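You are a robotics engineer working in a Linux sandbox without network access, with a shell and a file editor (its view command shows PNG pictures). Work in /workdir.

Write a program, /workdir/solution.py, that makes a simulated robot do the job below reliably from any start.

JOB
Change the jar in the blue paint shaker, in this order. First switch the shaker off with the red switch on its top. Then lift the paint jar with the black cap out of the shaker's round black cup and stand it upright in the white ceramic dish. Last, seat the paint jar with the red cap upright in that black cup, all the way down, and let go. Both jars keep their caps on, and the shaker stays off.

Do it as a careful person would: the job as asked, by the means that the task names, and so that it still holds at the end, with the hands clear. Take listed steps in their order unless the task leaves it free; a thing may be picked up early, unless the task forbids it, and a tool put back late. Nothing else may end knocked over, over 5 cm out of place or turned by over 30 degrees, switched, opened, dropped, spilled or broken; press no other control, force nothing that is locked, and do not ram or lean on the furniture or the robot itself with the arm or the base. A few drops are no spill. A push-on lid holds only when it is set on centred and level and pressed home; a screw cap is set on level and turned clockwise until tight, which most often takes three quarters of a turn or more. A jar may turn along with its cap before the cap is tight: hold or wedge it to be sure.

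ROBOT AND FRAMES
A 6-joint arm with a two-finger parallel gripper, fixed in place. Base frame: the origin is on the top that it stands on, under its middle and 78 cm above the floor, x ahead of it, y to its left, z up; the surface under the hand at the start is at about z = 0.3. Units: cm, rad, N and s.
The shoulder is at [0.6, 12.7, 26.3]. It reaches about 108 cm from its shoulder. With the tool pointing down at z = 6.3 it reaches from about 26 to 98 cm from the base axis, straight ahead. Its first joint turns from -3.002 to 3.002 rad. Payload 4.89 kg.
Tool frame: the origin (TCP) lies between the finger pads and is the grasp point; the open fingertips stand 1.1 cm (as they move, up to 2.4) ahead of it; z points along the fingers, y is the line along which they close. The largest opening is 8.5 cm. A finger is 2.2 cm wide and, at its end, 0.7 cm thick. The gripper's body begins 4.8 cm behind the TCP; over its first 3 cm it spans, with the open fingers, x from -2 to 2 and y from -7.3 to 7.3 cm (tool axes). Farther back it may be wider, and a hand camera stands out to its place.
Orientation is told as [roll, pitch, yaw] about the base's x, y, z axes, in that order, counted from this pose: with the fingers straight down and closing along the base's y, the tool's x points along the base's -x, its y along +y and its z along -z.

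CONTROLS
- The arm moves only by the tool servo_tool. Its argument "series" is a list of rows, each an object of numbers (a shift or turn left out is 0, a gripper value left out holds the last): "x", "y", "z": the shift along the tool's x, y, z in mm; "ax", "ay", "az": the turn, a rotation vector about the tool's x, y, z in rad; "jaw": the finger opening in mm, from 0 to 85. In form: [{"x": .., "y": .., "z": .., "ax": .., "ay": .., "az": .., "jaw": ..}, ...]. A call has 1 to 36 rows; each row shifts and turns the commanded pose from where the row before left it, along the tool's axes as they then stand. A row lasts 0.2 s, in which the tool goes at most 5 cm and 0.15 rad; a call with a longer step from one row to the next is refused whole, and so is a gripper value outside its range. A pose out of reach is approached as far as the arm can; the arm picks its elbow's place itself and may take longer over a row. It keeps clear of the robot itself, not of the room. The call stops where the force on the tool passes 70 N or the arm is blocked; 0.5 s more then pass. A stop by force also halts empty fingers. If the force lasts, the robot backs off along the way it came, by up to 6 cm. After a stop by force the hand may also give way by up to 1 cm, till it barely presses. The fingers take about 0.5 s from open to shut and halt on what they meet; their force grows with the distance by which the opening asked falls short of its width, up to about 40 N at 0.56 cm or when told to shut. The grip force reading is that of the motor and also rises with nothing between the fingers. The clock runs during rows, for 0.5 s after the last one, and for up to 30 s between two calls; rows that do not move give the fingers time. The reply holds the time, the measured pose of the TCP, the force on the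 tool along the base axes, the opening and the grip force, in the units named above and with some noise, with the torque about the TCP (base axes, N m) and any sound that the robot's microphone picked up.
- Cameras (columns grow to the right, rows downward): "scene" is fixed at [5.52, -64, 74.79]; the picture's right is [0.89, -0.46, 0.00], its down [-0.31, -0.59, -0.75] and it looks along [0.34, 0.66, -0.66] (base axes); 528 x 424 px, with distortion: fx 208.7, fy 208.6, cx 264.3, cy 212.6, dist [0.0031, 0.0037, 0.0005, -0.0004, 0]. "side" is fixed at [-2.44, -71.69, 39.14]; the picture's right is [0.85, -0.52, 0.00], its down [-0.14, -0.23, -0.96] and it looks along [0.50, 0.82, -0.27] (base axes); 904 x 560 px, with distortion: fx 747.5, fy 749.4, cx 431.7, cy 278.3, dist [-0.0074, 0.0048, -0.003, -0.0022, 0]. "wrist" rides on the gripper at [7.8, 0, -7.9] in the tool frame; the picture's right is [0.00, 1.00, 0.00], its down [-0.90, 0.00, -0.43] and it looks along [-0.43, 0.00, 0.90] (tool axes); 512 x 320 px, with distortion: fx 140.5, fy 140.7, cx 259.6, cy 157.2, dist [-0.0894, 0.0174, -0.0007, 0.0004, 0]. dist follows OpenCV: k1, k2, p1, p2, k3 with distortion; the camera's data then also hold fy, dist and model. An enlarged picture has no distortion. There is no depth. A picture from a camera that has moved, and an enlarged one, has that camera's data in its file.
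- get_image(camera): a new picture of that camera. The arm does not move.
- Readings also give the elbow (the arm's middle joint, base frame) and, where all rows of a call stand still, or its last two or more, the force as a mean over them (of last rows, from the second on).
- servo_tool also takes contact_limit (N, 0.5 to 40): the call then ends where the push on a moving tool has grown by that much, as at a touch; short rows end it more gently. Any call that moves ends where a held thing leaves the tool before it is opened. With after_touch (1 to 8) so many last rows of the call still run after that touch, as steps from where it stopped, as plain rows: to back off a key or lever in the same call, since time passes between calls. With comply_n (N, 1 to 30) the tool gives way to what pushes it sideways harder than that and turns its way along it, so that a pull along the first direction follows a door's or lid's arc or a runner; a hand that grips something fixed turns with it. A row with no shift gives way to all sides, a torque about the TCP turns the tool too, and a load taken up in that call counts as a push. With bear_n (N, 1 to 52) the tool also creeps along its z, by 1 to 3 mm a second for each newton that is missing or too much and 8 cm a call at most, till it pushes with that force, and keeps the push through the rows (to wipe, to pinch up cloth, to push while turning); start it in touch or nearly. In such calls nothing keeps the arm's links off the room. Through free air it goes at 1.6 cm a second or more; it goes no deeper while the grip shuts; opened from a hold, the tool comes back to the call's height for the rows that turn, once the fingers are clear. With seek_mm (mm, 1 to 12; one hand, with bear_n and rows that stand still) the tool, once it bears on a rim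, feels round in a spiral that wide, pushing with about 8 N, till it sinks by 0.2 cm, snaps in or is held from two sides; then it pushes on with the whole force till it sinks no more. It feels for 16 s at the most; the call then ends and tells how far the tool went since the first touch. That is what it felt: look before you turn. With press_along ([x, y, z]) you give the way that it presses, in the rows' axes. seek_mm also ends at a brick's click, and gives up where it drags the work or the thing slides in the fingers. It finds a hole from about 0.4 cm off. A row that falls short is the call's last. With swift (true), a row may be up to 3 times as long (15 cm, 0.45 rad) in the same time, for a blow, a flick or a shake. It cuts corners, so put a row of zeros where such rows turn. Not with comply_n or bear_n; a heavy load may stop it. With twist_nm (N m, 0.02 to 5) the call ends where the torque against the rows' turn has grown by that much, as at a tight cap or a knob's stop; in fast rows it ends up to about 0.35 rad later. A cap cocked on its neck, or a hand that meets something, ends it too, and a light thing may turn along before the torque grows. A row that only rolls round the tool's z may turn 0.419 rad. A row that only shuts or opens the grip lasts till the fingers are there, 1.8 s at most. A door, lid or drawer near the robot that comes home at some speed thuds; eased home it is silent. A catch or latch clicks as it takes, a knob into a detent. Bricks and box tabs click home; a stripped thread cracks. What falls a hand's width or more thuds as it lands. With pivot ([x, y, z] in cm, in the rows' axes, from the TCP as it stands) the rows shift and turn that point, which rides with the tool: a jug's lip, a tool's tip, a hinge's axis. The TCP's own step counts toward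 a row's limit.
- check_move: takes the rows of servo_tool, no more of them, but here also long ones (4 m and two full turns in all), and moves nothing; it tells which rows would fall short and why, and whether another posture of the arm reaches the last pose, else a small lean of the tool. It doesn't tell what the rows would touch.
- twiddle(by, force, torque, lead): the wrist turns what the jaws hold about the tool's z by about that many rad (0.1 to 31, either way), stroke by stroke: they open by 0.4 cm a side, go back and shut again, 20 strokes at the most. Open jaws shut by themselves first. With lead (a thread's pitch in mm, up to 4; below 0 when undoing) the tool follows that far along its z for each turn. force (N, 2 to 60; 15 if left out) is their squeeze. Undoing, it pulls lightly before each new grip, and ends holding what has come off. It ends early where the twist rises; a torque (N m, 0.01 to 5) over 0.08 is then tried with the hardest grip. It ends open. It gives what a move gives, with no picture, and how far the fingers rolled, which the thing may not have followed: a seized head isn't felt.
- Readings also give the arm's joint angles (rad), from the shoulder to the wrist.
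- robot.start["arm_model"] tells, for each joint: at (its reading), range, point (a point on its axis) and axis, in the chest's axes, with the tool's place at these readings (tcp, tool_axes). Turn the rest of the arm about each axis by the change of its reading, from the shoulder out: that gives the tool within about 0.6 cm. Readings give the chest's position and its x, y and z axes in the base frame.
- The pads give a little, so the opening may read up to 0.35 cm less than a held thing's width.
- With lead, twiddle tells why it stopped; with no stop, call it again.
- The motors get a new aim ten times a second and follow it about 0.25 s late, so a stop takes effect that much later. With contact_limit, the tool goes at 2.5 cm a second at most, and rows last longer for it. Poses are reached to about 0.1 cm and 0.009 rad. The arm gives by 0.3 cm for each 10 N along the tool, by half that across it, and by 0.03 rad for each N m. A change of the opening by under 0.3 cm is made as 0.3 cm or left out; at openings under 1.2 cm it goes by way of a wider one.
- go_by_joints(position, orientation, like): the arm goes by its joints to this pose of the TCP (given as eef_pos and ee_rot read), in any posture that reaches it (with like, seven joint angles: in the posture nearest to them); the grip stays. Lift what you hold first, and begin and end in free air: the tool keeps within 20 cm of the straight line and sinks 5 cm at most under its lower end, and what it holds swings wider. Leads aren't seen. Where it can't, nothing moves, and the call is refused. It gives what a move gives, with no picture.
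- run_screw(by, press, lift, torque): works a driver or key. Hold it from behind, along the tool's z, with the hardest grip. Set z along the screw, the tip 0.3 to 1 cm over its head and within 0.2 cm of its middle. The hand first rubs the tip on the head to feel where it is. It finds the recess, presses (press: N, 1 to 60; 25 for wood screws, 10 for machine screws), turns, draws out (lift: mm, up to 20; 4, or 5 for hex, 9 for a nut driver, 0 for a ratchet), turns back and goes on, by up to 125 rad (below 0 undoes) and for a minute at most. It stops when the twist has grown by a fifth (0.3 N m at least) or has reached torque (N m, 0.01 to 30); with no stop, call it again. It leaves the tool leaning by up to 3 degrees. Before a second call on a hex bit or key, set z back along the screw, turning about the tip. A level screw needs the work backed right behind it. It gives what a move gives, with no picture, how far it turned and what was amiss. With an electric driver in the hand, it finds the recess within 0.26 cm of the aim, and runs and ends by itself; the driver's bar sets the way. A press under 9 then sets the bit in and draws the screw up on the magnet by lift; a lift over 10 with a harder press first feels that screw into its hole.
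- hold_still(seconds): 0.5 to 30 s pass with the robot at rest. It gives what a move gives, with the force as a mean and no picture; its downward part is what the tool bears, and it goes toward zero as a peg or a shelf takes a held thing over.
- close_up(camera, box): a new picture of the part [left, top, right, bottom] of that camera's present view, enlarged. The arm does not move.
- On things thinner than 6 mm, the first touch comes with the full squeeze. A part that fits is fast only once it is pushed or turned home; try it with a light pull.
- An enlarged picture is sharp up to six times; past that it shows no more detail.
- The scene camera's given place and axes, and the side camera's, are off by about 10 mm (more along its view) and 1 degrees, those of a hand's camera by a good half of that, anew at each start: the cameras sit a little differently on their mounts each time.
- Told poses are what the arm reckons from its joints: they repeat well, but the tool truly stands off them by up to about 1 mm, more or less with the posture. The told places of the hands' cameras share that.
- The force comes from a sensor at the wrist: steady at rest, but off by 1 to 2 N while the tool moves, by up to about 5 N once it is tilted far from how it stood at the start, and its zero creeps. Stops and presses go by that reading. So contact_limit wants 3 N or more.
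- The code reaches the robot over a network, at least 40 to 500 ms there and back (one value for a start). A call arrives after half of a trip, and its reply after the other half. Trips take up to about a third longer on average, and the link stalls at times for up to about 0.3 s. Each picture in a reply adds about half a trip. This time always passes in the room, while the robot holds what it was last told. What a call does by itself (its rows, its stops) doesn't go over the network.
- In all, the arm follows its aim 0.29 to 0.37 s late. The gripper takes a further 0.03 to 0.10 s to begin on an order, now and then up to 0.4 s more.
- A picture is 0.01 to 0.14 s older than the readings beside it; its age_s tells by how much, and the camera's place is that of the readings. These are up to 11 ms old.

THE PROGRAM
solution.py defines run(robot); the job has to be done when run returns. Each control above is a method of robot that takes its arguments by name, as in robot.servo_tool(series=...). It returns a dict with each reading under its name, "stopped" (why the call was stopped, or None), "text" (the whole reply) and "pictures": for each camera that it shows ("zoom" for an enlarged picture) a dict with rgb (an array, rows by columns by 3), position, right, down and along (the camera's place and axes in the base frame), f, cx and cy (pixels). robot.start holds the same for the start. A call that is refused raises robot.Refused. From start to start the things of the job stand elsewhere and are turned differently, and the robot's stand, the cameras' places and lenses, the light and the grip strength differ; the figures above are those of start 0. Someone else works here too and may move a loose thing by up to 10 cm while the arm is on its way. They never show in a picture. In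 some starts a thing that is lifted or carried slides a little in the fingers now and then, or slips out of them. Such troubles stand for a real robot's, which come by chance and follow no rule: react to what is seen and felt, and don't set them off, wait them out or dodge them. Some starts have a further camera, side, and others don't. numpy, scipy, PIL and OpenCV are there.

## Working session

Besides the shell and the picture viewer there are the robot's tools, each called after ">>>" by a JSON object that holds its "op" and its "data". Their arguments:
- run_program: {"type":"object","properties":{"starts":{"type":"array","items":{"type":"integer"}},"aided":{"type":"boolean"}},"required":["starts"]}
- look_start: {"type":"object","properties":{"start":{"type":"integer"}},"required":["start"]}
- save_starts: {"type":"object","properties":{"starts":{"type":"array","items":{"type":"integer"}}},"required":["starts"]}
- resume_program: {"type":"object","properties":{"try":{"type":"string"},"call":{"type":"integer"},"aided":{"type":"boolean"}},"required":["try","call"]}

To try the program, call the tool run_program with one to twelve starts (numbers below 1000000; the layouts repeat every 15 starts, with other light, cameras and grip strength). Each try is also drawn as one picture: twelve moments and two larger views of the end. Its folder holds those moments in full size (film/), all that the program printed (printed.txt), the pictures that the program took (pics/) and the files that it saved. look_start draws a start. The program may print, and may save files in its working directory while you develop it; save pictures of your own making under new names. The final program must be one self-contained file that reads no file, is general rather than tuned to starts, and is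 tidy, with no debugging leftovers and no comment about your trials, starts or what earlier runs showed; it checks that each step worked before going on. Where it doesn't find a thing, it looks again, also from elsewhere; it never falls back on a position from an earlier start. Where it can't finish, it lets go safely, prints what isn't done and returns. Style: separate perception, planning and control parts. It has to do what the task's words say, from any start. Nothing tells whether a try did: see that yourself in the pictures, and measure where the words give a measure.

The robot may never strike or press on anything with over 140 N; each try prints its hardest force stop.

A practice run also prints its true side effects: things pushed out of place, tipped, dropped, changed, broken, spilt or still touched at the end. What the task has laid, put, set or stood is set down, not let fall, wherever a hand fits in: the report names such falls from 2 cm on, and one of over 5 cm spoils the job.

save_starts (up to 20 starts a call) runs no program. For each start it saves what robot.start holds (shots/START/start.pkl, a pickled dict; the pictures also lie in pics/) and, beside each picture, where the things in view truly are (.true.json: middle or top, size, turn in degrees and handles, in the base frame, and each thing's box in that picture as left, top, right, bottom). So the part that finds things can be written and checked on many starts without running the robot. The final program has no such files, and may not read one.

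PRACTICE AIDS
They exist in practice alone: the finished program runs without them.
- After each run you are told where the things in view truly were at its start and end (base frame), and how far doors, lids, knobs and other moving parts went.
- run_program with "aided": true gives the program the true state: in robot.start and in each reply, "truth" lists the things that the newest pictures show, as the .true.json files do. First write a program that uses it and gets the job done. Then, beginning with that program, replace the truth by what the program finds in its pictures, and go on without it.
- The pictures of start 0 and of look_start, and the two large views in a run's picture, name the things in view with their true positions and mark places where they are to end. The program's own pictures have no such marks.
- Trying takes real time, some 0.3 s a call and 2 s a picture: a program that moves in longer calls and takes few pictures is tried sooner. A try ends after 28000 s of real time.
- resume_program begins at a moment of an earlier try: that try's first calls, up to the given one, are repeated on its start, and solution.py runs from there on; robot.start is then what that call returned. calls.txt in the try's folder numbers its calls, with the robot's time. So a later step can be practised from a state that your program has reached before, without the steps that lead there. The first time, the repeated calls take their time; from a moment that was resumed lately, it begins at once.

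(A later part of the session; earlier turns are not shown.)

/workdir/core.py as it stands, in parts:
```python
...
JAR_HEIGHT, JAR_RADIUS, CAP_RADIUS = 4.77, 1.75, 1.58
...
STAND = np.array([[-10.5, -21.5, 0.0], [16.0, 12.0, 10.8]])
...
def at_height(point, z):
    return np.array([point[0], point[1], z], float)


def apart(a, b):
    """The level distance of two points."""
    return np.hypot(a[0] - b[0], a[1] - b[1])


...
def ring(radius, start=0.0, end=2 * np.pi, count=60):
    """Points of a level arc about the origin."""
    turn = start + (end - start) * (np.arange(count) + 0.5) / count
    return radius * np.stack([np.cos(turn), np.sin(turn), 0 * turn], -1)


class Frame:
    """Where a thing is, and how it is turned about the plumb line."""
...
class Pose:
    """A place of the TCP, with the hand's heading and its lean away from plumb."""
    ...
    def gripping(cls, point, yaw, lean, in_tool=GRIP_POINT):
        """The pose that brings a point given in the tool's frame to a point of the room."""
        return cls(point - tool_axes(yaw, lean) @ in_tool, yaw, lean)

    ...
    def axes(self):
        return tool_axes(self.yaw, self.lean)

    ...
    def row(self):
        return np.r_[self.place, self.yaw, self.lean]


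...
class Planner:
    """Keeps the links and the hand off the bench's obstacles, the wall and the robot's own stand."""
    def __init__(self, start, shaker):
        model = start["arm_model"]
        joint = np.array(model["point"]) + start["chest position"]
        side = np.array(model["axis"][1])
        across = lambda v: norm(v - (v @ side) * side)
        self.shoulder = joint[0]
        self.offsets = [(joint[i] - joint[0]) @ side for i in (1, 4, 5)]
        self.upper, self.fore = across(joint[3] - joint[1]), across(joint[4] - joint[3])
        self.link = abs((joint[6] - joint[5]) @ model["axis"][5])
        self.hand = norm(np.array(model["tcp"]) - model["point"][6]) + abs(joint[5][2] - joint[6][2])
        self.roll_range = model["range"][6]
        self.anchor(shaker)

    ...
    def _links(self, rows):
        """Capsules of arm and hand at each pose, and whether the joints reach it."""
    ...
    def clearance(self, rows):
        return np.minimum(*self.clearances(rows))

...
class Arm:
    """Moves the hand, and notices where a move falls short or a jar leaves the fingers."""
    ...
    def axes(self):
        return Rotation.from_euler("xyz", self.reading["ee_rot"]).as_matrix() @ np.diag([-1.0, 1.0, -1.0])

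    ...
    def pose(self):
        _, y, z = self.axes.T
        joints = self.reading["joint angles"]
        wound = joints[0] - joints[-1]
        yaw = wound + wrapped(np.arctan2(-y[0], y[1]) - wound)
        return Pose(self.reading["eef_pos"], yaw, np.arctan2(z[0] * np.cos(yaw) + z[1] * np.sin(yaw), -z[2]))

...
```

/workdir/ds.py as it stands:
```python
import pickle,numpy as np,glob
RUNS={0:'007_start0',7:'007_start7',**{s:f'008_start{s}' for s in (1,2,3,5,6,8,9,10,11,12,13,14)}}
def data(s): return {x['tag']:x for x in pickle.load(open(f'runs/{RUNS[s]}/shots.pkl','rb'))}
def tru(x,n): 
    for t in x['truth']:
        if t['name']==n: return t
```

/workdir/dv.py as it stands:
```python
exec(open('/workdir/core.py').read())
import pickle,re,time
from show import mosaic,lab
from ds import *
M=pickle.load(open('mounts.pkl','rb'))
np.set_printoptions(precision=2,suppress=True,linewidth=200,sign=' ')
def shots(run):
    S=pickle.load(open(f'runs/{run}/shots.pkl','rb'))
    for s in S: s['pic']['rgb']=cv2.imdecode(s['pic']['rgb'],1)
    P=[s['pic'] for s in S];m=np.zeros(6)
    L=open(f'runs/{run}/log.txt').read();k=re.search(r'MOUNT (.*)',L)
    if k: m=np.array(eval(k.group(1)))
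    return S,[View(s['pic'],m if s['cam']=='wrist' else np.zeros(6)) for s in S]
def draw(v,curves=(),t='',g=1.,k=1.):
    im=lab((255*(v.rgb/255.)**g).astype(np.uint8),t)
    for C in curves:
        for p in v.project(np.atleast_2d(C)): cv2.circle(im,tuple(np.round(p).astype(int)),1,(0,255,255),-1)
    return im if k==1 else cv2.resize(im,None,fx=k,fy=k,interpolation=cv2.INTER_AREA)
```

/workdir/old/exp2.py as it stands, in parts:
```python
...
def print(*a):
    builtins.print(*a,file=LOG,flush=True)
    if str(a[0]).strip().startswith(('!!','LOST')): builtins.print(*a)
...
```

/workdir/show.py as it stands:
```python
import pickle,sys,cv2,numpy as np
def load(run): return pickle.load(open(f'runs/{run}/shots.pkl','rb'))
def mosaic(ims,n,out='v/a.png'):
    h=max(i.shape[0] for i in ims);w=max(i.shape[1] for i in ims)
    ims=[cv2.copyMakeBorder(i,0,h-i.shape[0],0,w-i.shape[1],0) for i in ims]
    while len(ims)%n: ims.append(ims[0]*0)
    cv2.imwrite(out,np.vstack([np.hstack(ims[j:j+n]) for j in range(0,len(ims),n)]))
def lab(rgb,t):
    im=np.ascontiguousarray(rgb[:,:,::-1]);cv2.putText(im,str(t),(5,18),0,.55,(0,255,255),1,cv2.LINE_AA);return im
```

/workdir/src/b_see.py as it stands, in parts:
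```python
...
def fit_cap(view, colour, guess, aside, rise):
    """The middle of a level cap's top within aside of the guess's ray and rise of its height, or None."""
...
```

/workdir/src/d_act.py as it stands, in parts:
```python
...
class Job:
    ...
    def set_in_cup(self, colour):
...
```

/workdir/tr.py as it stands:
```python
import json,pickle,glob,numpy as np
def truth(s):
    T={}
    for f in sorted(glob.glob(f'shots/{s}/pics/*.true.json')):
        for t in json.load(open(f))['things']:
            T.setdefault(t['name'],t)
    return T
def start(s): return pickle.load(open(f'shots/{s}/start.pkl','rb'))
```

```bash
cd /workdir; sed -n '/# switch_off/,/# approach dish/p' runs/011_start26/log.txt | cut -c1-150; sed -n '/# set_in_cup/,$p' runs/011_start26/log.txt | cut -c1-150
```

```text
# switch_off
  [29] servo 3  t 36.6 [43.76, -38.13, 17.02] F [0.7, 0.0, -0.7] op 0.0 32.1   
# approach shaker .
# sightings shaker
# travel P(72.57 15.56 13.50 y0.79 l0.00)
  [30] servo 31  t 43.7 [72.47, 15.57, 13.29] F [0.1, -0.3, -0.4] op 0.0 32.2   
    blobs V19 arr 5.5 [75.26 22.11  4.  ] 22 -> [[72.51 20.74  4.  ]]
    fit_shaker V20 [72.51 20.74  4.  ] -> (F(75.91 23.22 43.3°), 0.353)
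  [33] servo 9 8 t 47.0 [72.99, 16.7, 8.95] F [-0.4, -0.2, 0.5] op 0.0 32.5   
  [34] servo 13 8 t 50.2 [73.0, 16.66, 7.72] F [-0.7, 0.1, 0.4] op 0.0 29.9 stopped in row 12: the force on the tool changed by as much as was asked; 
  [35] servo 7  t 52.3 [72.98, 16.77, 13.53] F [0.0, 0.1, -0.5] op 0.0 32.6   
  [36] servo 3  t 54.1 [72.98, 16.76, 13.51] F [-0.3, 0.3, -0.5] op 5.45 0.2   
# check_still
  [37] hold_ 0  t 55.5 [72.98, 16.76, 13.51] F [-0.1, 0.1, -0.7] op 5.45 0.0   
# cup
    fit_cup V21 [75.91 23.22  7.7 ] -> [75.65 22.98  7.7 ]
  [39] hold_ 0  t 57.0 [72.98, 16.76, 13.51] F [0.1, 0.1, -0.3] op 5.45 0.1   
# cup
    fit_cup V22 [75.91 23.22  7.7 ] -> [75.64 23.    7.7 ]
  [41] hold_ 0  t 58.5 [72.98, 16.76, 13.51] F [-0.1, 0.0, -0.7] op 5.45 0.0   
# cup
    fit_cup V23 [75.91 23.22  7.7 ] -> [75.65 23.    7.7 ]
# move_black_jar
# pick_up black
# approach black jar
# sightings black jar
# travel P(76.05 22.96 14.96 y2.07 l0.25)
  [43] servo 14  t 62.4 [76.02, 23.01, 14.97] F [1.0, -0.6, -0.7] op 5.45 0.0   
    fit_cap V24 black [75.91 23.22 10.37] 1 1.2 -> [75.88 22.92 10.4 ]
# travel P(75.98 22.64 14.96 y1.89 l0.25)
  [45] servo 2  t 63.9 [76.01, 22.66, 14.95] F [1.0, 0.0, -1.1] op 5.45 0.0   
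  [46] servo 2 8 t 65.0 [76.01, 22.58, 14.12] F [0.5, 0.3, -0.8] op 5.45 0.1   
    fit_cap V25 black [75.88 22.92 10.4 ] 1 1.2 -> [75.85 22.84 10.47]
  [48] servo 7 8 t 67.5 [75.85, 22.58, 11.08] F [0.7, 0.3, -0.3] op 5.45 0.1   
    fit_cap V26 black [75.85 22.84 10.47] 1 1.2 -> [75.93 22.79 10.43]
  [50] servo 3  t 69.5 [75.85, 22.57, 11.13] F [1.2, 0.5, 1.3] op 3.2 39.6   
  [51] servo 6 8 t 71.5 [75.96, 22.58, 13.65] F [1.0, 0.5, -2.1] op 3.2 39.9   
  [52] servo 2  t 72.7 [75.85, 22.61, 14.97] F [0.7, -0.1, -1.5] op 3.2 40.2   
# set_in_dish black
# approach dish
# set_in_cup red
# approach shaker
# sightings shaker
# travel P(76.05 22.96 14.96 y2.07 l0.25)
  [82] servo 23  t 128.2 [76.13, 22.93, 15.12] F [1.1, 0.2, -1.6] op 3.25 39.9   
    blobs V40 arr 5.5 [75.91 23.22  4.  ] 22 -> [[74.54 20.47  4.  ]]
    fit_shaker V41 [74.54 20.47  4.  ] -> (F(75.71 23.36 44.9°), 0.45)
# cup
    fit_cup V42 [75.71 23.36  7.7 ] -> [75.68 23.07  7.7 ]
# bring_foot red [75.68 23.07  8.6 ]
# held_foot red
    fit_held_jar V43 [76.   23.2  14.56] [-0.88 -0.47  0.  ] -> ([76.09 23.38 13.55], [ 0.01 -0.02  1.  ])
  [87] servo 2 8 t 131.2 [75.79, 22.54, 15.01] F [0.9, 0.5, -1.4] op 3.25 39.7   
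# cup
    fit_cup V44 [75.71 23.36  7.7 ] -> [75.68 23.04  7.7 ]
# held_foot red
    fit_held_jar V45 [75.64 22.8  14.45] [-0.88 -0.47  0.  ] -> ([75.69 23.02 13.37], [ 0.01 -0.01  1.  ])
# lower_onto red 5.6
# held_foot red
    fit_held_jar V46 [75.64 22.8  14.45] [-0.88 -0.47  0.  ] -> ([75.7  22.97 13.4 ], [ 0.01 -0.02  1.  ])
  [91] servo 16 5 t 136.6 [75.84, 22.53, 11.95] F [1.0, 0.2, 0.3] op 3.25 39.7 stopped in row 15: the force on the tool changed by as much as was aske
# held_foot red
    fit_held_jar V47 [75.69 22.79 11.39] [-0.88 -0.47  0.  ] -> ([75.55 23.39 11.38], [-0.01  0.02  1.  ])
  [93] servo 2  t 154.7 [75.58, 21.86, 11.93] F [1.2, -1.6, 5.0] op 3.25 40.1   time: 154.7
eef_pos: [75.58, 21.86, 11.93]
ee_rot: [0.0, -0.248, 2.079]
wrist_force: [1.2, -1.6, 5.0]
mean force: [0.57, 0.65, 6.77]
ft_torque: [-0.02, 0.11, 0.03]
opening: 3.25
grasp_force: 40.1
joint angles: [0.045, 0.771, 0.0, 1.342, 2.002, 1.349, -2.046]
elbow: [35.59, 2.02, 56.69]
joints allow a turn about the tool's z of: [5.061, -0.873]
the tool went since the first touch: [-0.25, -0.63, 0.01]
chest position: [-0.02, -0.01, 26.31]
chest axes: [[1.0, 0.0, 0.0001], [0.0, 1.0, 0.0], [-0.0001, 0.0, 1.0]]
# lower_onto red 5.6
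# held_foot red
    fit_held_jar V48 [75.44 22.12 11.37] [-0.87 -0.49  0.  ] -> ([75.54 22.32 10.27], [ 0.01 -0.01  1.  ])
  [95] servo 3 5 t 156.7 [75.56, 21.88, 11.93] F [1.0, -0.3, -0.1] op 3.25 39.6 stopped in row 3: the force on the tool changed by as much as was aske
# held_foot red
    fit_held_jar V49 [75.42 22.14 11.37] [-0.87 -0.49  0.  ] -> ([75.51 22.41 10.22], [ 0.01 -0.02  1.  ])
# let_go red
  [97] servo 3  t 158.9 [75.51, 21.94, 11.92] F [1.4, -0.2, -0.6] op 5.45 0.0   
  [98] servo 6 8 t 160.9 [75.52, 21.94, 14.51] F [1.0, -0.1, -0.9] op 5.45 0.0   
# cup
    fit_cup V50 [75.71 23.36  7.7 ] -> [75.48 22.72  7.7 ]
# check_stands red [75.48 22.72  5.6 ] 0.6
    fit_cap V51 red [75.48 22.72 10.37] 1 1.2 -> [75.51 22.23 10.42]
# check_still
  [101] hold_ 0  t 162.9 [75.52, 21.94, 14.49] F [1.2, -0.1, -0.9] op 5.45 0.1   
# cup
    fit_cup V52 [75.71 23.36  7.7 ] -> [75.45 22.74  7.7 ]
  [103] hold_ 0  t 164.3 [75.52, 21.94, 14.49] F [1.1, -0.1, -1.0] op 5.45 0.0   
# cup
    fit_cup V53 [75.71 23.36  7.7 ] -> [75.42 22.71  7.7 ]
  [105] hold_ 0  t 165.9 [75.52, 21.94, 14.49] F [1.1, -0.1, -1.2] op 5.45 0.0   
# cup
    fit_cup V54 [75.71 23.36  7.7 ] -> [75.51 22.72  7.7 ]
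  [107] servo 1  t 167.2 [75.5, 21.92, 14.93] F [1.7, 0.0, -1.1] op 5.45 0.0   
```

```bash
cd /workdir; for s in 15 20 24; do echo == $s; sed -n '/# set_in_cup/,/# let_go red/p' runs/011_start$s/log.txt | grep -v "^#\|blobs\|^[a-z]" | cut -c1-130; done; cat > t19.py <<'E'
from dv import *
S,V=shots('011_start26');ims=[]
for n in (43,46,47,48):
    t=[t for t in S[n]['truth'] if t['name']=='red paint jar cap'][0];print(n,t)
    ims.append(draw(V[n],[at_height(t['centre'],t['foot_top_z'][1])+ring(CAP_RADIUS)[::3]],str(n)))
mosaic(ims,2)
E
python t19.py
```

```text
== 15
  [71] servo 24  t 116.1 [76.03, 23.11, 14.83] F [0.1, 0.1, -1.6] op 3.19 22.7   
    fit_shaker V33 [75.68 22.02  4.  ] -> (F(75.46 23.53 45.3°), 0.47)
    fit_cup V34 [75.46 23.53  7.7 ] -> [75.78 23.48  7.7 ]
    fit_held_jar V35 [75.8  23.31 14.27] [-0.66 -0.75  0.  ] -> ([75.46 23.61 14.02], [ 0.01 -0.    1.  ])
  [76] servo 3 8 t 119.6 [76.35, 22.93, 14.23] F [-0.3, 0.4, -1.2] op 3.19 22.7   
    fit_cup V36 [75.46 23.53  7.7 ] -> [75.79 23.48  7.7 ]
    fit_held_jar V37 [76.12 23.13 13.67] [-0.66 -0.75  0.  ] -> ([75.81 23.44 13.38], [ 0.01 -0.01  1.  ])
    fit_held_jar V38 [76.12 23.13 13.67] [-0.66 -0.75  0.  ] -> ([75.81 23.44 13.37], [ 0.01 -0.01  1.  ])
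  [80] servo 16 5 t 124.1 [76.35, 22.96, 12.69] F [-0.3, 0.3, 0.4] op 3.19 23.0 stopped in row 9: the force on the tool changed by
    fit_held_jar V39 [76.13 23.16 12.13] [-0.66 -0.75  0.  ] -> ([75.8  23.45 11.85], [ 0.01 -0.01  1.  ])
  [82] servo 2  t 131.1 [76.36, 23.06, 10.99] F [-0.1, 0.4, 0.5] op 3.19 22.9 stopped in row 2: it sank and bears again, or is hel
    fit_held_jar V40 [76.12 23.26 10.43] [-0.66 -0.75  0.  ] -> ([75.84 23.34 11.79], [ 0.01 -0.01  1.  ])
  [84] servo 10 5 t 133.2 [76.32, 23.04, 10.98] F [0.1, 0.7, 0.1] op 3.19 22.5 stopped in row 3: the force on the tool changed by 
    fit_held_jar V41 [76.09 23.25 10.42] [-0.66 -0.75  0.  ] -> ([75.83 23.51 10.18], [ 0.01 -0.01  1.  ])
== 20
  [72] servo 25  t 111.2 [76.04, 23.33, 14.95] F [-0.1, -1.8, -1.2] op 3.2 33.7   
    fit_shaker V33 [75.71 22.19  4.  ] -> (F(75.54 23.60 46.2°), 0.492)
    fit_cup V34 [75.54 23.6   7.7 ] -> [75.89 23.43  7.7 ]
    fit_held_jar V35 [75.82 23.53 14.39] [-0.66 -0.75  0.  ] -> ([75.69 23.79 14.2 ], [ 0. -0.  1.])
  [77] servo 3 8 t 114.0 [76.19, 23.0, 14.17] F [-0.4, -0.8, -1.3] op 3.2 33.8   
    fit_cup V36 [75.54 23.6   7.7 ] -> [75.88 23.45  7.7 ]
    fit_held_jar V37 [75.97 23.2  13.61] [-0.66 -0.75  0.  ] -> ([75.84 23.45 13.42], [ 0. -0.  1.])
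    fit_held_jar V38 [75.97 23.2  13.61] [-0.66 -0.75  0.  ] -> ([75.85 23.44 13.44], [ 0. -0.  1.])
  [81] servo 17 5 t 119.2 [76.24, 23.0, 11.09] F [-0.4, -1.0, -0.2] op 3.2 34.2 stopped in row 16: the force on the tool changed b
    fit_held_jar V39 [76.02 23.2  10.53] [-0.66 -0.75  0.  ] -> ([75.38 23.96 11.26], [-0.05  0.05  1.  ])
  [83] servo 2  t 137.2 [76.38, 22.61, 11.12] F [-0.7, -7.1, 6.8] op 3.2 34.1   time: 137.2
    fit_held_jar V40 [76.16 22.8  10.55] [-0.66 -0.75  0.  ] -> ([75.71 23.41 11.51], [-0.06  0.05  1.  ])
  [85] servo 9 5 t 139.2 [76.31, 22.74, 11.1] F [0.1, -2.3, -0.6] op 3.2 33.8 stopped in row 3: the force on the tool changed by a
    fit_held_jar V41 [76.09 22.94 10.54] [-0.66 -0.75  0.  ] -> ([75.3  23.84  9.73], [ 0.08 -0.07  1.  ])
== 24
  [73] servo 23  t 121.6 [75.84, 23.04, 15.09] F [0.6, 0.1, -1.0] op 3.23 34.6   
    fit_shaker V34 [74.43 20.45  4.  ] -> (F(75.54 23.24 45.1°), 0.565)
    fit_cup V35 [75.54 23.24  7.7 ] -> [75.77 23.46  7.7 ]
    fit_held_jar V36 [75.71 23.3  14.53] [-0.88 -0.48  0.  ] -> ([75.54 23.49 14.24], [ 0. -0.  1.])
  [78] servo 3 8 t 125.3 [76.12, 22.92, 14.21] F [0.4, 0.3, -0.4] op 3.23 34.0   
    fit_cup V37 [75.54 23.24  7.7 ] -> [75.75 23.48  7.7 ]
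    fit_held_jar V38 [75.98 23.18 13.65] [-0.88 -0.48  0.  ] -> ([75.79 23.36 13.43], [ 0. -0.  1.])
  [81] servo 1 8 t 127.6 [76.08, 23.02, 14.2] F [0.6, 0.2, -0.3] op 3.23 34.4   
    fit_cup V39 [75.54 23.24  7.7 ] -> [75.78 23.46  7.7 ]
    fit_held_jar V40 [75.94 23.28 13.64] [-0.88 -0.48  0.  ] -> ([75.75 23.44 13.4 ], [ 0. -0.  1.])
    fit_held_jar V41 [75.94 23.28 13.64] [-0.88 -0.48  0.  ] -> ([75.75 23.43 13.41], [ 0. -0.  1.])
  [85] servo 17 5 t 133.6 [76.15, 22.99, 11.11] F [0.2, 0.5, 0.7] op 3.23 34.0 stopped in row 16: the force on the tool changed by
    fit_held_jar V42 [76.01 23.25 10.55] [-0.88 -0.48  0.  ] -> ([75.64 23.69 11.58], [-0.  0.  1.])
  [87] servo 2  t 152.0 [75.95, 22.35, 11.08] F [-4.7, -1.2, 9.7] op 3.23 34.5   time: 152.0
    fit_held_jar V43 [75.8  22.61 10.52] [-0.89 -0.46  0.  ] -> ([75.28 23.4   9.85], [ 0.06 -0.12  0.99])
  [89] servo 2 8 t 154.1 [75.85, 22.62, 11.13] F [-2.6, 1.8, 8.8] op 3.23 34.4   
    fit_held_jar V44 [75.79 22.75 10.54] [-0.89 -0.45  0.  ] -> ([75.45 23.23  9.98], [ 0.02 -0.03  1.  ])
  [91] servo 2 5 t 156.3 [75.93, 22.54, 11.12] F [1.2, 1.3, 1.8] op 3.23 34.2 stopped in row 2: the force on the tool changed by a
    fit_held_jar V45 [75.87 22.66 10.53] [-0.89 -0.46  0.  ] -> ([75.59 23.07 10.05], [ 0.02 -0.04  1.  ])
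43 {'name': 'red paint jar cap', 'centre': [76.0, 23.3, 13.0], 'size': [3.3, 3.3, 1.2], 'yaw': 82.0, 'tilt': 1, 'foot_top_z': [12.3, 13.6]}
46 {'name': 'red paint jar cap', 'centre': [75.6, 23.0, 12.8], 'size': [3.3, 3.3, 1.2], 'yaw': 82.0, 'tilt': 1, 'foot_top_z': [12.2, 13.4]}
47 {'name': 'red paint jar cap', 'centre': [75.7, 23.0, 9.8], 'size': [3.3, 3.3, 1.2], 'yaw': 82.0, 'tilt': 1, 'foot_top_z': [9.1, 10.4]}
48 {'name': 'red paint jar cap', 'centre': [75.4, 22.3, 9.8], 'size': [3.3, 3.3, 1.2], 'yaw': 83.0, 'tilt': 0, 'foot_top_z': [9.1, 10.4]}
```

View /workdir/v/a.png

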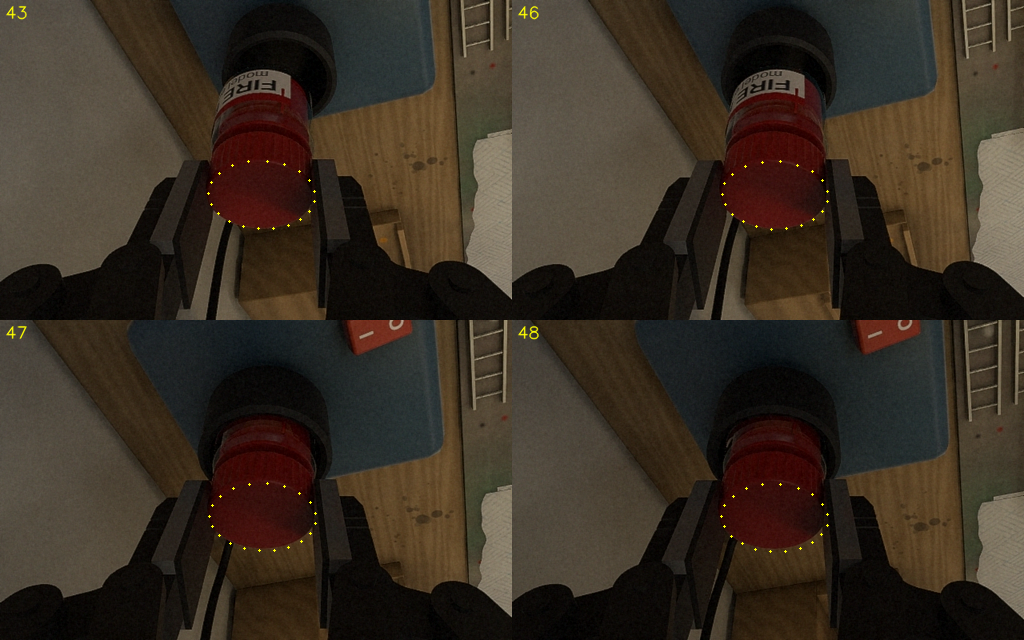

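```bash
cd /workdir; sed -n 52,58p runs/011_start21/calls.txt | cut -c1-120; cat core.py > solution.py; cat >> solution.py <<'E'

def run(robot):
    arm=Arm(robot); arm.reading=robot.hold_still(seconds=0.5)
    import pickle
    out=[]
    first=True
    for spot in ([23.0,-28.9],[20.2,-27.8],[24.5,-22.9]):
      for lean in (0.25,0.0):
        line=''
        for yaw in np.radians(np.arange(-180,61,20)):
            poses=[Pose.gripping(np.array(spot+[z]),yaw,lean) for z in (20,13.8,11,8,6,4.2)]
            rows=[];place,axes=arm.pose.place,arm.axes
            for p in poses:
                step=np.r_[10*(p.place-place)@axes,Rotation.from_matrix(axes.T@p.axes).as_rotvec()]
                rows.append(dict(zip(("x","y","z","ax","ay","az"),map(float,step))));place,axes=p.place,p.axes
            r=robot.check_move(series=rows); out.append((spot,lean,yaw,{k:v for k,v in r.items()}))
    pickle.dump(out,open('chk.pkl','wb'))
    print(out[6][3]); print(out[0][3])
E
```

```text
52 80.4 s servo_tool
53 81.8 s servo_tool
54 90.3 s servo_tool
55 91.7 s servo_tool
56 92.0 s get_image
57 92.6 s close_up
58 93.1 s close_up
```

>>> {"op": "resume_program", "data": {"try": "runs/011_start21", "call": 40}}

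```text
start 21: the program ran to its end; ended at 92 s after 79 calls; force stops 0; side effects: none; picture: runs/012_start21/film.png
truly, at the start (base frame, cm): paint shaker switch middle [74.0, 17.9, 5.1], turned to 14.0 degrees (shut -14.0, open 14.0); black paint jar middle [75.3, 23.4, 7.8], turned 176.0 degrees; thinner dish middle [23.0, -28.9, 1.2], turned 52.0 degrees; red paint jar middle [53.7, -15.5, 2.5], turned -45.0 degrees; shaker well top [75.4, 23.4, 5.6], turned 178.0 degrees; rear left wheel middle [41.2, -4.7, 2.5], turned to -0.0 degrees (shut 0.0, open 360.0); red paint jar cap middle [53.7, -15.5, 4.5], turned -45.0 degrees; model fire truck middle [34.6, 6.4, 4.4], turned -44.0 degrees; boom rest middle [27.2, 13.6, 7.5], turned -44.0 degrees; pin drill middle [59.7, 4.8, 0.7], turned -45.0 degrees; model fire axe middle [52.1, 11.8, 0.4], turned -45.0 degrees; boom extension middle [62.6, 13.8, 5.0], slid to 0.0 (shut 0.0, open 15.0); model fire axe middle [53.0, 11.6, 0.4], turned -45.0 degrees; boom middle [65.7, 10.7, 4.9], turned to 0.0 degrees (shut 0.0, open 45.0); wooden block middle [58.7, 17.7, 2.3], turned -45.0 degrees
truly, at the end (base frame, cm): paint shaker switch middle [74.0, 17.9, 5.1], turned to -14.0 degrees (shut -14.0, open 14.0); black paint jar middle [76.0, 23.3, 7.8], turned -24.0 degrees; thinner dish middle [23.0, -28.9, 1.2], turned 52.0 degrees; red paint jar middle [53.7, -15.5, 2.5], turned -45.0 degrees; shaker well top [75.9, 23.2, 5.6], turned -28.0 degrees; black paint jar cap middle [76.0, 23.3, 9.8], turned -24.0 degrees; shaker cup middle [75.9, 23.2, 6.1], turned to 108377.4 degrees (shut 0.0, open 360.0); paint shaker middle [74.5, 22.2, 2.4], turned -45.0 degrees; boom middle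 [65.7, 10.7, 4.9], turned to 0.0 degrees (shut 0.0, open 45.0); model ladder middle [70.2, 14.4, 0.5], turned -44.0 degrees; boom extension middle [62.6, 13.8, 5.0], slid to 0.0 (shut 0.0, open 15.0); model ladder middle [69.0, 12.5, 0.5], turned -43.0 degrees; bench lamp plug middle [90.0, 22.2, 15.0], turned -45.0 degrees; boom turntable middle [73.2, 3.2, 3.0], turned -45.0 degrees; wooden block middle [58.7, 17.7, 2.3], turned -45.0 degrees; wooden stand middle [73.2, 3.2, 1.4], turned -45.0 degrees
truly, parts that move: paint shaker switch turns from -14 (shut) to 14 (open) degrees: 14 at the start, -14 to 14 on the way, -14 at the end; rear left wheel turns from 0 (shut) to 360 (open) degrees: -0 at the start, -0 to -0 on the way, -0 at the end; boom extension slides from 0 (shut) to 150 (open) mm: 0 at the start, 0 to 0 on the way, 0 at the end; boom turns from 0 (shut) to 45 (open) degrees: 0 at the start, 0 to 0 on the way, 0 at the end; shaker cup turns from 0 (shut) to 360 (open) degrees: 96125.4 at the start, 96125.4 to 108377 on the way, 108377 at the end
{'stopped': None, 'text': "would fall short: row 4, 5, 6 (row 4: the arm would meet the robot's body; short by 1.1 cm and 0.0 rad; no clear posture reaches the last pose from here; it does with the tool turned by [-0.122, 0.227, -0.07] rad about the base axes)", 'would fall short': "row 4, 5, 6 (row 4: the arm would meet the robot's body; short by 1.1 cm and 0.0 rad; no clear posture reaches the last pose from here; it does with the tool turned by [-0.122, 0.227, -0.07] rad about the base axes)", 'pictures': {}}
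{'stopped': None, 'text': 'would fall short: row 1, 2, 3, 4, 5, 6 (row 1: joint 6 at its end (1 is at the shoulder); short by 22.4 cm and 0.785 rad; another posture of the arm reaches the last pose)', 'would fall short': 'row 1, 2, 3, 4, 5, 6 (row 1: joint 6 at its end (1 is at the shoulder); short by 22.4 cm and 0.785 rad; another posture of the arm reaches the last pose)', 'pictures': {}}
```

```bash
cd /workdir; python - <<'E'
from dv import *
O=pickle.load(open('runs/012_start21/chk.pkl','rb'))
from collections import Counter
print(Counter(re.sub(r'[\d.]+','#',o[3]['text'])[:90] for o in O).most_common(8))
print([o[3] for o in O if 'row' not in str(o[3].get('would fall short'))][0])
last=None
for spot,lean,yaw,r in O:
    if (spot,lean)!=last: print();print(spot,lean,end=': ');last=(spot,lean)
    w=r.get('would fall short','');m=re.match(r'row (\d)',w or '')
    sh=re.search(r'short by ([\d.]+)',w or '')
    print('%d:%s'%(round(np.degrees(yaw)),'ok' if not m else 'z%s%s(%s)'%((20,13.8,11,8,6,4.2)[int(m.group(1))-1],'B' if 'body' in w else 'J',sh.group(1))),end=' ')
from tr import *
print();print(start(21)['arm_model'])
E
```

```text
[('every row is in reach', 44), ('would fall short: row #, #, #, #, #, # (row #: joint # at its end (# is at the shoulder); ', 18), ("would fall short: row #, #, #, # (row #: the arm would meet the robot's body; short by # c", 5), ("would fall short: row #, #, # (row #: the arm would meet the robot's body; short by # cm a", 4), ("would fall short: row #, # (row #: the arm would meet the robot's body; short by # cm and ", 3), ("would fall short: row #, #, #, #, # (row #: the arm would meet the robot's body; short by ", 3), ("would fall short: row # (row #: the arm would meet the robot's body; short by # cm and # r", 1)]
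{'stopped': None, 'text': 'every row is in reach', 'every row is in reach': '', 'pictures': {}}

[23.0, -28.9] 0.25: -180:z20J(22.4) -160:z20J(25.6) -140:z20J(28.4) -120:ok -100:ok -80:z6B(2.1) -60:z8B(1.1) -40:z6B(1.4) -20:ok 0:ok 20:ok 40:ok 60:ok 
[23.0, -28.9] 0.0: -180:z20J(23.4) -160:z20J(26.8) -140:z20J(29.8) -120:ok -100:ok -80:ok -60:ok -40:ok -20:ok 0:ok 20:ok 40:ok 60:ok 
[20.2, -27.8] 0.25: -180:z20J(23.2) -160:z20J(26.3) -140:z20J(29.1) -120:z4.2B(1.3) -100:z8B(2.9) -80:z11B(2.6) -60:z11B(2.9) -40:z11B(1.4) -20:z8B(0.6) 0:ok 20:ok 40:ok 60:ok 
[20.2, -27.8] 0.0: -180:z20J(24.3) -160:z20J(27.6) -140:z20J(30.5) -120:ok -100:ok -80:ok -60:ok -40:ok -20:ok 0:ok 20:ok 40:ok 60:ok 
[24.5, -22.9] 0.25: -180:z20J(19.2) -160:z20J(22.2) -140:z20J(25.0) -120:z6B(1.0) -100:z11B(1.5) -80:z13.8B(1.6) -60:z13.8B(2.5) -40:z13.8B(1.8) -20:z11B(2.8) 0:z8B(2.8) 20:ok 40:ok 60:ok 
[24.5, -22.9] 0.0: -180:z20J(20.1) -160:z20J(23.4) -140:z20J(26.4) -120:ok -100:ok -80:ok -60:ok -40:ok -20:ok 0:ok 20:ok 40:ok 60:ok 
{'at': [-0.47647, -0.30927, 0.0, 1.98898, 1.68128, 1.57132, -0.47839], 'range': [[-2.96706, 2.96706], [-1.65806, 1.95477], [0.0, 0.0], [0.03491, 2.86234], [-1.15192, 4.76475], [-2.96706, 2.96706], [-3.05433, 3.05433]], 'point': [[6.0, 0.0, 0.0], [12.33, 12.26, 0.0], [12.33, 12.26, 0.0], [-5.17, 6.55, 40.49], [29.46, -11.32, 36.22], [35.28, -0.03, 36.22], [44.18, -4.63, 26.24]], 'axis': [[0.0, 0.0, 1.0], [0.4586, 0.8886, 0.0], [0.0, 0.0, 0.0], [0.4586, 0.8886, 0.0], [-0.4586, -0.8886, 0.0], [-0.8886, 0.4586, -0.0014], [0.001, -0.0011, -1.0]], 'slides': [False, False, False, False, False, False, False], 'tcp': [44.19, -4.65, 12.03], 'tool_axes': [[-1.0, -0.002, -0.001], [-0.002, 1.0, -0.0011], [0.001, -0.0011, -1.0]]}
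```

View /workdir/runs/011_start21/film.png

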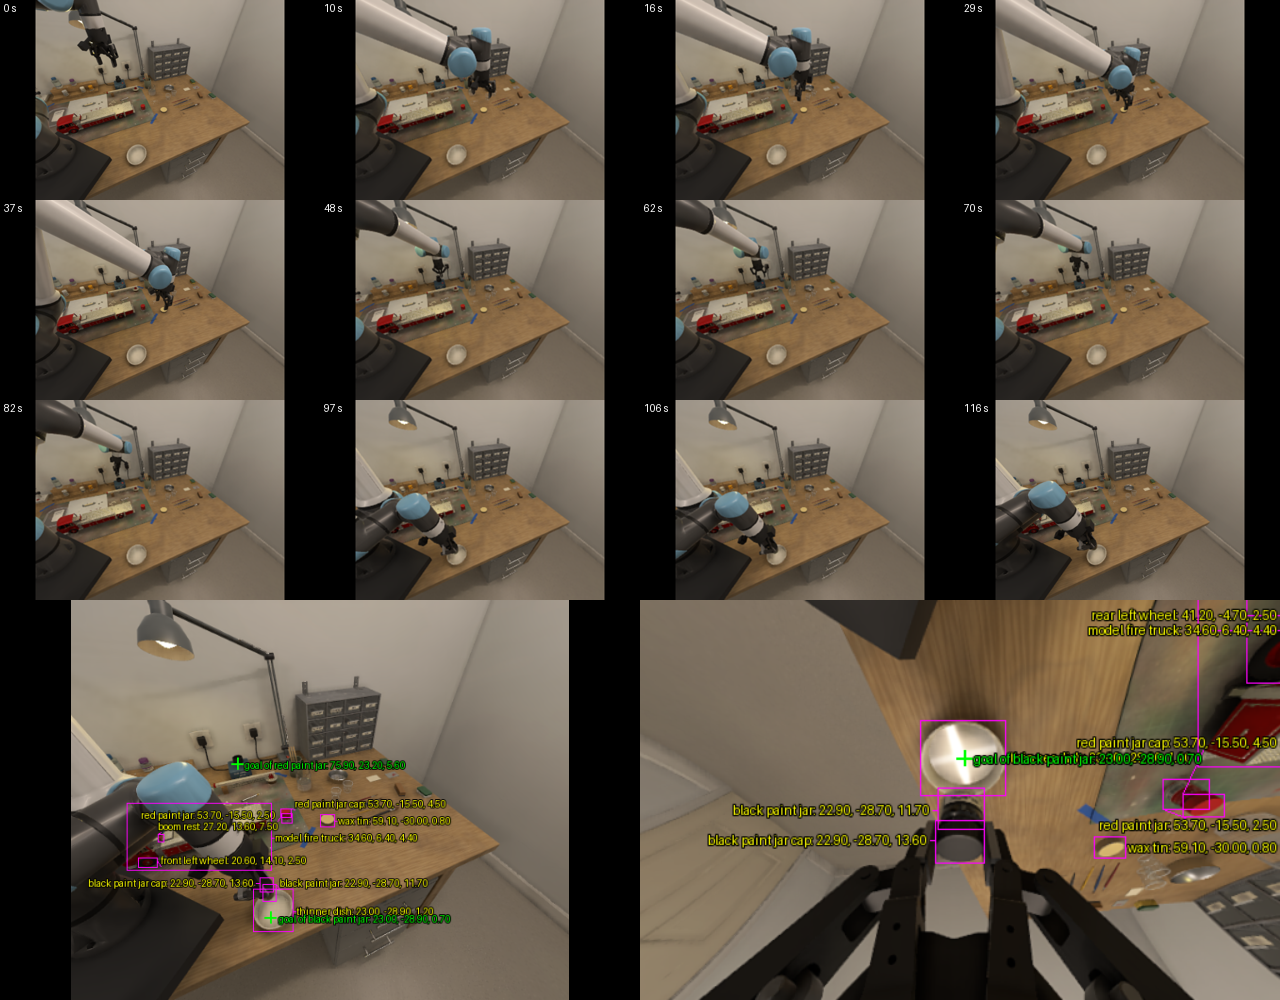

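```bash
cd /workdir; cat > t20.py <<'E'
from dv import *
from tr import *
O=pickle.load(open('runs/012_start21/chk.pkl','rb'))
pl=Planner(start(21),Frame([75.7,23.3,0],np.pi/4))
def segd(a,b,c,d):
    t=np.linspace(0,1,40)[:,None];p=a+t*(b-a);q=c+t*(d-c);return norm(p[:,None]-q,axis=2).min()
for spot,lean,yaw,r in O:
    w=r.get('would fall short','');m=re.match(r'row (\d)',w or '')
    if 'joint' in w: continue
    z=4.2
    if m: z=(20,13.8,11,8,6,4.2)[int(m.group(1))-1]+float(re.search(r'short by ([\d.]+)',w).group(1))
    elif lean==0 and not -1.3<yaw<-.5: continue
    p=Pose.gripping(np.array(spot+[z]),yaw,lean);arm,hand,ok=pl._links(p.row()[None])
    a,b,_=arm[3];k=b[0];k2=a[0];box=lambda q:norm(np.maximum(np.maximum(STAND[0]-q,q-STAND[1]),0))
    print('B ' if m else 'ok',spot,lean,round(np.degrees(yaw)),'z%.1f'%z,'knee',k,k2,'r %.1f %.1f'%(apart(k,pl.shoulder),apart(k2,pl.shoulder)),'box %.1f %.1f'%(box(k),box(k2)),'cam',hand[1][1][0],'%.1f'%box(hand[1][1][0]), 'clear %.1f'%pl.clearance(p.row())[0])
E
python t20.py
```

```text
ok [23.0, -28.9] 0.25 -120 z4.2 knee [ 23.6  -13.95  27.02] [  9.4  -17.74  27.02] r 22.4 18.1 box 17.9 16.2 cam [ 28.43 -19.5   12.37] 12.5 clear 2.5
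ok [23.0, -28.9] 0.25 -100 z4.2 knee [ 22.23 -13.16  26.48] [  7.8  -15.98  26.48] r 20.9 16.1 box 16.9 15.7 cam [ 24.89 -18.21  12.37] 9.0 clear 3.1
B  [23.0, -28.9] 0.25 -80 z8.1 knee [ 20.88 -13.07  30.23] [  6.26 -14.63  30.23] r 19.8 14.6 box 20.0 19.4 cam [ 21.11 -18.21  16.27] 7.5 clear 5.1
B  [23.0, -28.9] 0.25 -60 z9.1 knee [ 19.67 -13.7   31.52] [  4.98 -13.98  31.52] r 19.3 14.0 box 21.0 20.7 cam [ 17.57 -19.5   17.27] 6.7 clear 4.3
B  [23.0, -28.9] 0.25 -40 z7.4 knee [ 18.68 -14.99  30.48] [  4.   -14.25  30.48] r 19.6 14.4 box 19.9 19.7 cam [ 14.68 -21.92  15.57] 4.8 clear 2.4
ok [23.0, -28.9] 0.25 -20 z4.2 knee [ 17.98 -16.81  28.14] [  3.33 -15.51  28.14] r 20.6 15.7 box 17.5 17.3 cam [ 12.8  -25.19  12.37] 4.0 clear 1.6
ok [23.0, -28.9] 0.25 0 z4.2 knee [ 17.67 -18.94  29.04] [  3.03 -17.55  29.04] r 22.2 17.8 box 18.3 18.2 cam [ 12.14 -28.9   12.37] 7.6 clear 3.6
ok [23.0, -28.9] 0.25 20 z4.2 knee [ 17.85 -21.13  29.85] [  3.19 -20.02  29.85] r 24.2 20.2 box 19.1 19.0 cam [ 12.8  -32.61  12.37] 11.2 clear 2.6
ok [23.0, -28.9] 0.25 40 z4.2 knee [ 18.56 -23.08  30.49] [  3.87 -22.53  30.49] r 26.3 22.6 box 19.9 19.7 cam [ 14.68 -35.88  12.37] 14.5 clear 2.9
ok [23.0, -28.9] 0.25 60 z4.2 knee [ 19.73 -24.57  30.95] [  5.03 -24.76  30.95] r 28.1 24.8 box 20.7 20.4 cam [ 17.57 -38.3   12.37] 16.9 clear 4.3
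ok [23.0, -28.9] 0.0 -60 z4.2 knee [ 21.8  -18.97  29.59] [  7.2  -20.73  29.59] r 24.7 20.8 box 19.7 18.8 cam [ 18.75 -21.54  14.8 ] 4.9 clear 2.5
ok [23.0, -28.9] 0.0 -40 z4.2 knee [ 21.8  -18.97  29.59] [  7.2  -20.73  29.59] r 24.7 20.8 box 19.7 18.8 cam [ 16.49 -23.44  14.8 ] 4.5 clear 2.1
B  [20.2, -27.8] 0.25 -120 z5.5 knee [ 21.72 -12.68  28.17] [  7.22 -15.11  28.17] r 20.2 15.1 box 18.3 17.4 cam [ 25.63 -18.4   13.67] 10.0 clear 0.4
B  [20.2, -27.8] 0.25 -100 z10.9 knee [ 20.47 -11.94  33.1 ] [  5.82 -13.18  33.1 ] r 18.7 13.2 box 22.7 22.3 cam [ 22.09 -17.11  19.07] 10.3 clear -9.0
B  [20.2, -27.8] 0.25 -80 z13.6 knee [ 19.25 -11.91  35.77] [  4.55 -11.7   35.77] r 17.8 11.8 box 25.2 25.0 cam [ 18.31 -17.11  21.77] 11.2 clear -9.0
B  [20.2, -27.8] 0.25 -60 z13.9 knee [ 18.12 -12.62  36.48] [  3.5  -11.03  36.48] r 17.5 11.3 box 25.8 25.7 cam [ 14.77 -18.4   22.07] 11.3 clear -9.0
B  [20.2, -27.8] 0.25 -40 z12.4 knee [ 17.13 -13.99  35.74] [  2.66 -11.41  35.74] r 17.9 11.9 box 25.0 24.9 cam [ 11.88 -20.82  20.57] 9.8 clear -9.0
B  [20.2, -27.8] 0.25 -20 z8.6 knee [ 16.36 -15.87  32.84] [  1.98 -12.83  32.84] r 18.9 13.4 box 22.0 22.0 cam [ 10.   -24.09  16.77] 6.5 clear -9.0
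ok [20.2, -27.8] 0.25 0 z4.2 knee [ 15.95 -18.02  29.32] [  1.56 -15.03  29.32] r 20.6 15.7 box 18.5 18.5 cam [  9.34 -27.8   12.37] 6.5 clear 0.6
ok [20.2, -27.8] 0.25 20 z4.2 knee [ 16.03 -20.18  30.07] [  1.56 -17.6   30.07] r 22.5 18.1 box 19.3 19.3 cam [ 10.   -31.51  12.37] 10.1 clear -0.0
ok [20.2, -27.8] 0.25 40 z4.2 knee [ 16.65 -22.09  30.65] [  2.08 -20.19  30.65] r 24.5 20.6 box 19.9 19.8 cam [ 11.88 -34.78  12.37] 13.4 clear 1.2
ok [20.2, -27.8] 0.25 60 z4.2 knee [ 17.76 -23.51  31.04] [  3.09 -22.46  31.04] r 26.3 22.6 box 20.4 20.3 cam [ 14.77 -37.2   12.37] 15.8 clear 2.9
ok [20.2, -27.8] 0.0 -60 z4.2 knee [ 19.92 -17.8   29.59] [  5.22 -18.21  29.59] r 22.6 18.2 box 19.2 18.8 cam [ 15.95 -20.44  14.8 ] 4.0 clear 1.6
ok [20.2, -27.8] 0.0 -40 z4.2 knee [ 19.92 -17.8   29.59] [  5.22 -18.21  29.59] r 22.6 18.2 box 19.2 18.8 cam [ 13.69 -22.34  14.8 ] 4.1 clear 1.7
B  [24.5, -22.9] 0.25 -120 z7.0 knee [23.89 -8.31 30.06] [ 10.29 -13.89  30.06] r 19.7 14.5 box 20.8 19.3 cam [ 29.93 -13.5   15.17] 14.6 clear 3.3
B  [24.5, -22.9] 0.25 -100 z12.5 knee [22.55 -7.44 34.9 ] [  8.58 -12.02  34.9 ] r 18.1 12.3 box 25.0 24.1 cam [ 26.39 -12.21  20.67] 14.3 clear -9.0
B  [24.5, -22.9] 0.25 -80 z15.4 knee [21.33 -7.25 37.53] [  6.97 -10.41  37.53] r 16.9 10.4 box 27.3 26.7 cam [ 22.61 -12.21  23.57] 14.4 clear -9.0
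B  [24.5, -22.9] 0.25 -60 z16.3 knee [20.32 -7.77 38.63] [ 5.7  -9.34 38.63] r 16.3 9.3 box 28.2 27.8 cam [ 19.07 -13.5   24.47] 14.0 clear -9.0
B  [24.5, -22.9] 0.25 -40 z15.6 knee [19.54 -9.   38.55] [ 4.84 -9.21 38.55] r 16.2 9.3 box 28.0 27.8 cam [ 16.18 -15.92  23.77] 13.0 clear -9.0
B  [24.5, -22.9] 0.25 -20 z13.8 knee [ 18.99 -10.79  37.63] [  4.3  -10.2   37.63] r 16.9 10.3 box 27.0 26.8 cam [ 14.3  -19.19  21.97] 11.2 clear -9.0
B  [24.5, -22.9] 0.25 0 z10.8 knee [ 18.75 -12.91  35.54] [  4.07 -12.13  35.54] r 18.1 12.3 box 24.9 24.7 cam [ 13.64 -22.9   18.97] 8.3 clear -9.0
ok [24.5, -22.9] 0.25 20 z4.2 knee [ 18.92 -15.09  29.75] [  4.23 -14.61  29.75] r 19.9 14.7 box 19.2 18.9 cam [ 14.3  -26.61  12.37] 5.3 clear 2.9
ok [24.5, -22.9] 0.25 40 z4.2 knee [ 19.59 -17.06  30.4 ] [  4.89 -17.21  30.4 ] r 21.8 17.2 box 19.9 19.6 cam [ 16.18 -29.88  12.37] 8.5 clear 1.7
ok [24.5, -22.9] 0.25 60 z4.2 knee [ 20.7  -18.58  30.88] [  6.03 -19.57  30.88] r 23.7 19.6 box 20.6 20.1 cam [ 19.07 -32.3   12.37] 11.3 clear 1.0
ok [24.5, -22.9] 0.0 -60 z4.2 knee [ 22.45 -13.11  29.59] [  8.06 -16.12  29.59] r 21.0 16.2 box 19.9 18.8 cam [ 20.25 -15.54  14.8 ] 5.8 clear 3.4
ok [24.5, -22.9] 0.0 -40 z4.2 knee [ 22.45 -13.11  29.59] [  8.06 -16.12  29.59] r 21.0 16.2 box 19.9 18.8 cam [ 17.99 -17.44  14.8 ] 4.5 clear 2.1
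```

```bash
cd /workdir; cat > t21.py <<'E'
from dv import *
from tr import *
import glob
# first-sight error, and does the empty cup pass for a black cap?
for s in range(15,27):
    L=open(f'runs/011_start{s}/log.txt').read()
    fs=re.findall(r'fit_shaker V\d+ \S.*-> \(F\((\S+) (\S+) (\S+)°\), (\S+)\)',L[:L.index('# calibrate')])
    near=re.findall(r'fit_shaker V\d+ \S.*-> \(F\((\S+) (\S+) (\S+)°\), (\S+)\)',L[L.index('# switch_off'):])[0]
    n=np.array(near,float)
    S,V=shots(f'011_start{s}')
    out=[]
    m=re.search(r'# set_in_cup[\s\S]*?fit_cup V(\d+) .*-> \[(.*)\]',L)
    if m:
        v=V[int(m.group(1))];c=np.array(m.group(2).split(),float)
        out=[fit_cap(v,'black',at_height(c,10.37),1,1.2),fit_cap(v,'black',at_height(c,10.37),2,2.8)]
    print(s,[('%.1f %.0f° %.2f'%(apart(np.array(f,float),n),(float(f[2])-n[2]+180)%360-180,float(f[3]))) for f in fs if float(f[3])>.2],out)
E
python t21.py
```

```text
15 ['0.7 0° 0.80', '1.7 0° 0.73', '6.5 -1° 0.26'] [array([ 75.91,  23.25,  10.22]), array([ 77.26,  22.06,  10.49])]
16 ['0.3 1° 0.90', '2.3 0° 0.87', '8.9 179° 0.40'] [array([ 76.17,  23.45,  10.58]), array([ 78.35,  21.07,  12.14])]
17 ['1.2 0° 0.75', '0.4 0° 0.80'] [array([ 42.6 , -69.08,  11.25]), array([ 41.64, -67.42,  11.9 ])]
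18 ['0.7 2° 0.90', '1.7 -0° 0.51', '8.6 -112° 0.71'] [None, array([ 77.65,  21.81,  11.  ])]
19 ['0.9 1° 0.74', '0.6 0° 0.70'] [array([ 76.35,  23.17,  10.07]), None]
20 ['1.0 0° 0.88', '1.4 -0° 0.76', '2.5 1° 0.40'] [array([ 76.28,  23.36,  10.63]), array([ 77.44,  21.88,  10.6 ])]
21 ['2.5 2° 0.83', '3.9 0° 0.49'] []
22 ['1.1 4° 0.64', '3.6 2° 0.58', '9.9 -91° 0.77'] []
23 ['0.6 3° 0.62', '2.2 -2° 0.53', '0.6 1° 0.41'] [None, array([ 77.86,  21.89,  11.09])]
24 ['0.9 1° 0.88', '0.3 1° 0.72', '2.3 0° 0.76'] [None, array([ 76.59,  21.77,  10.06])]
25 ['1.2 1° 0.81', '1.3 1° 0.58', '3.4 2° 0.31'] [array([ 42.58, -68.89,  11.23]), array([ 41.5 , -67.36,  11.65])]
26 ['1.7 4° 0.70', '2.3 2° 0.81', '9.5 -104° 0.70'] [array([ 76.29,  23.06,   9.53]), None]
```

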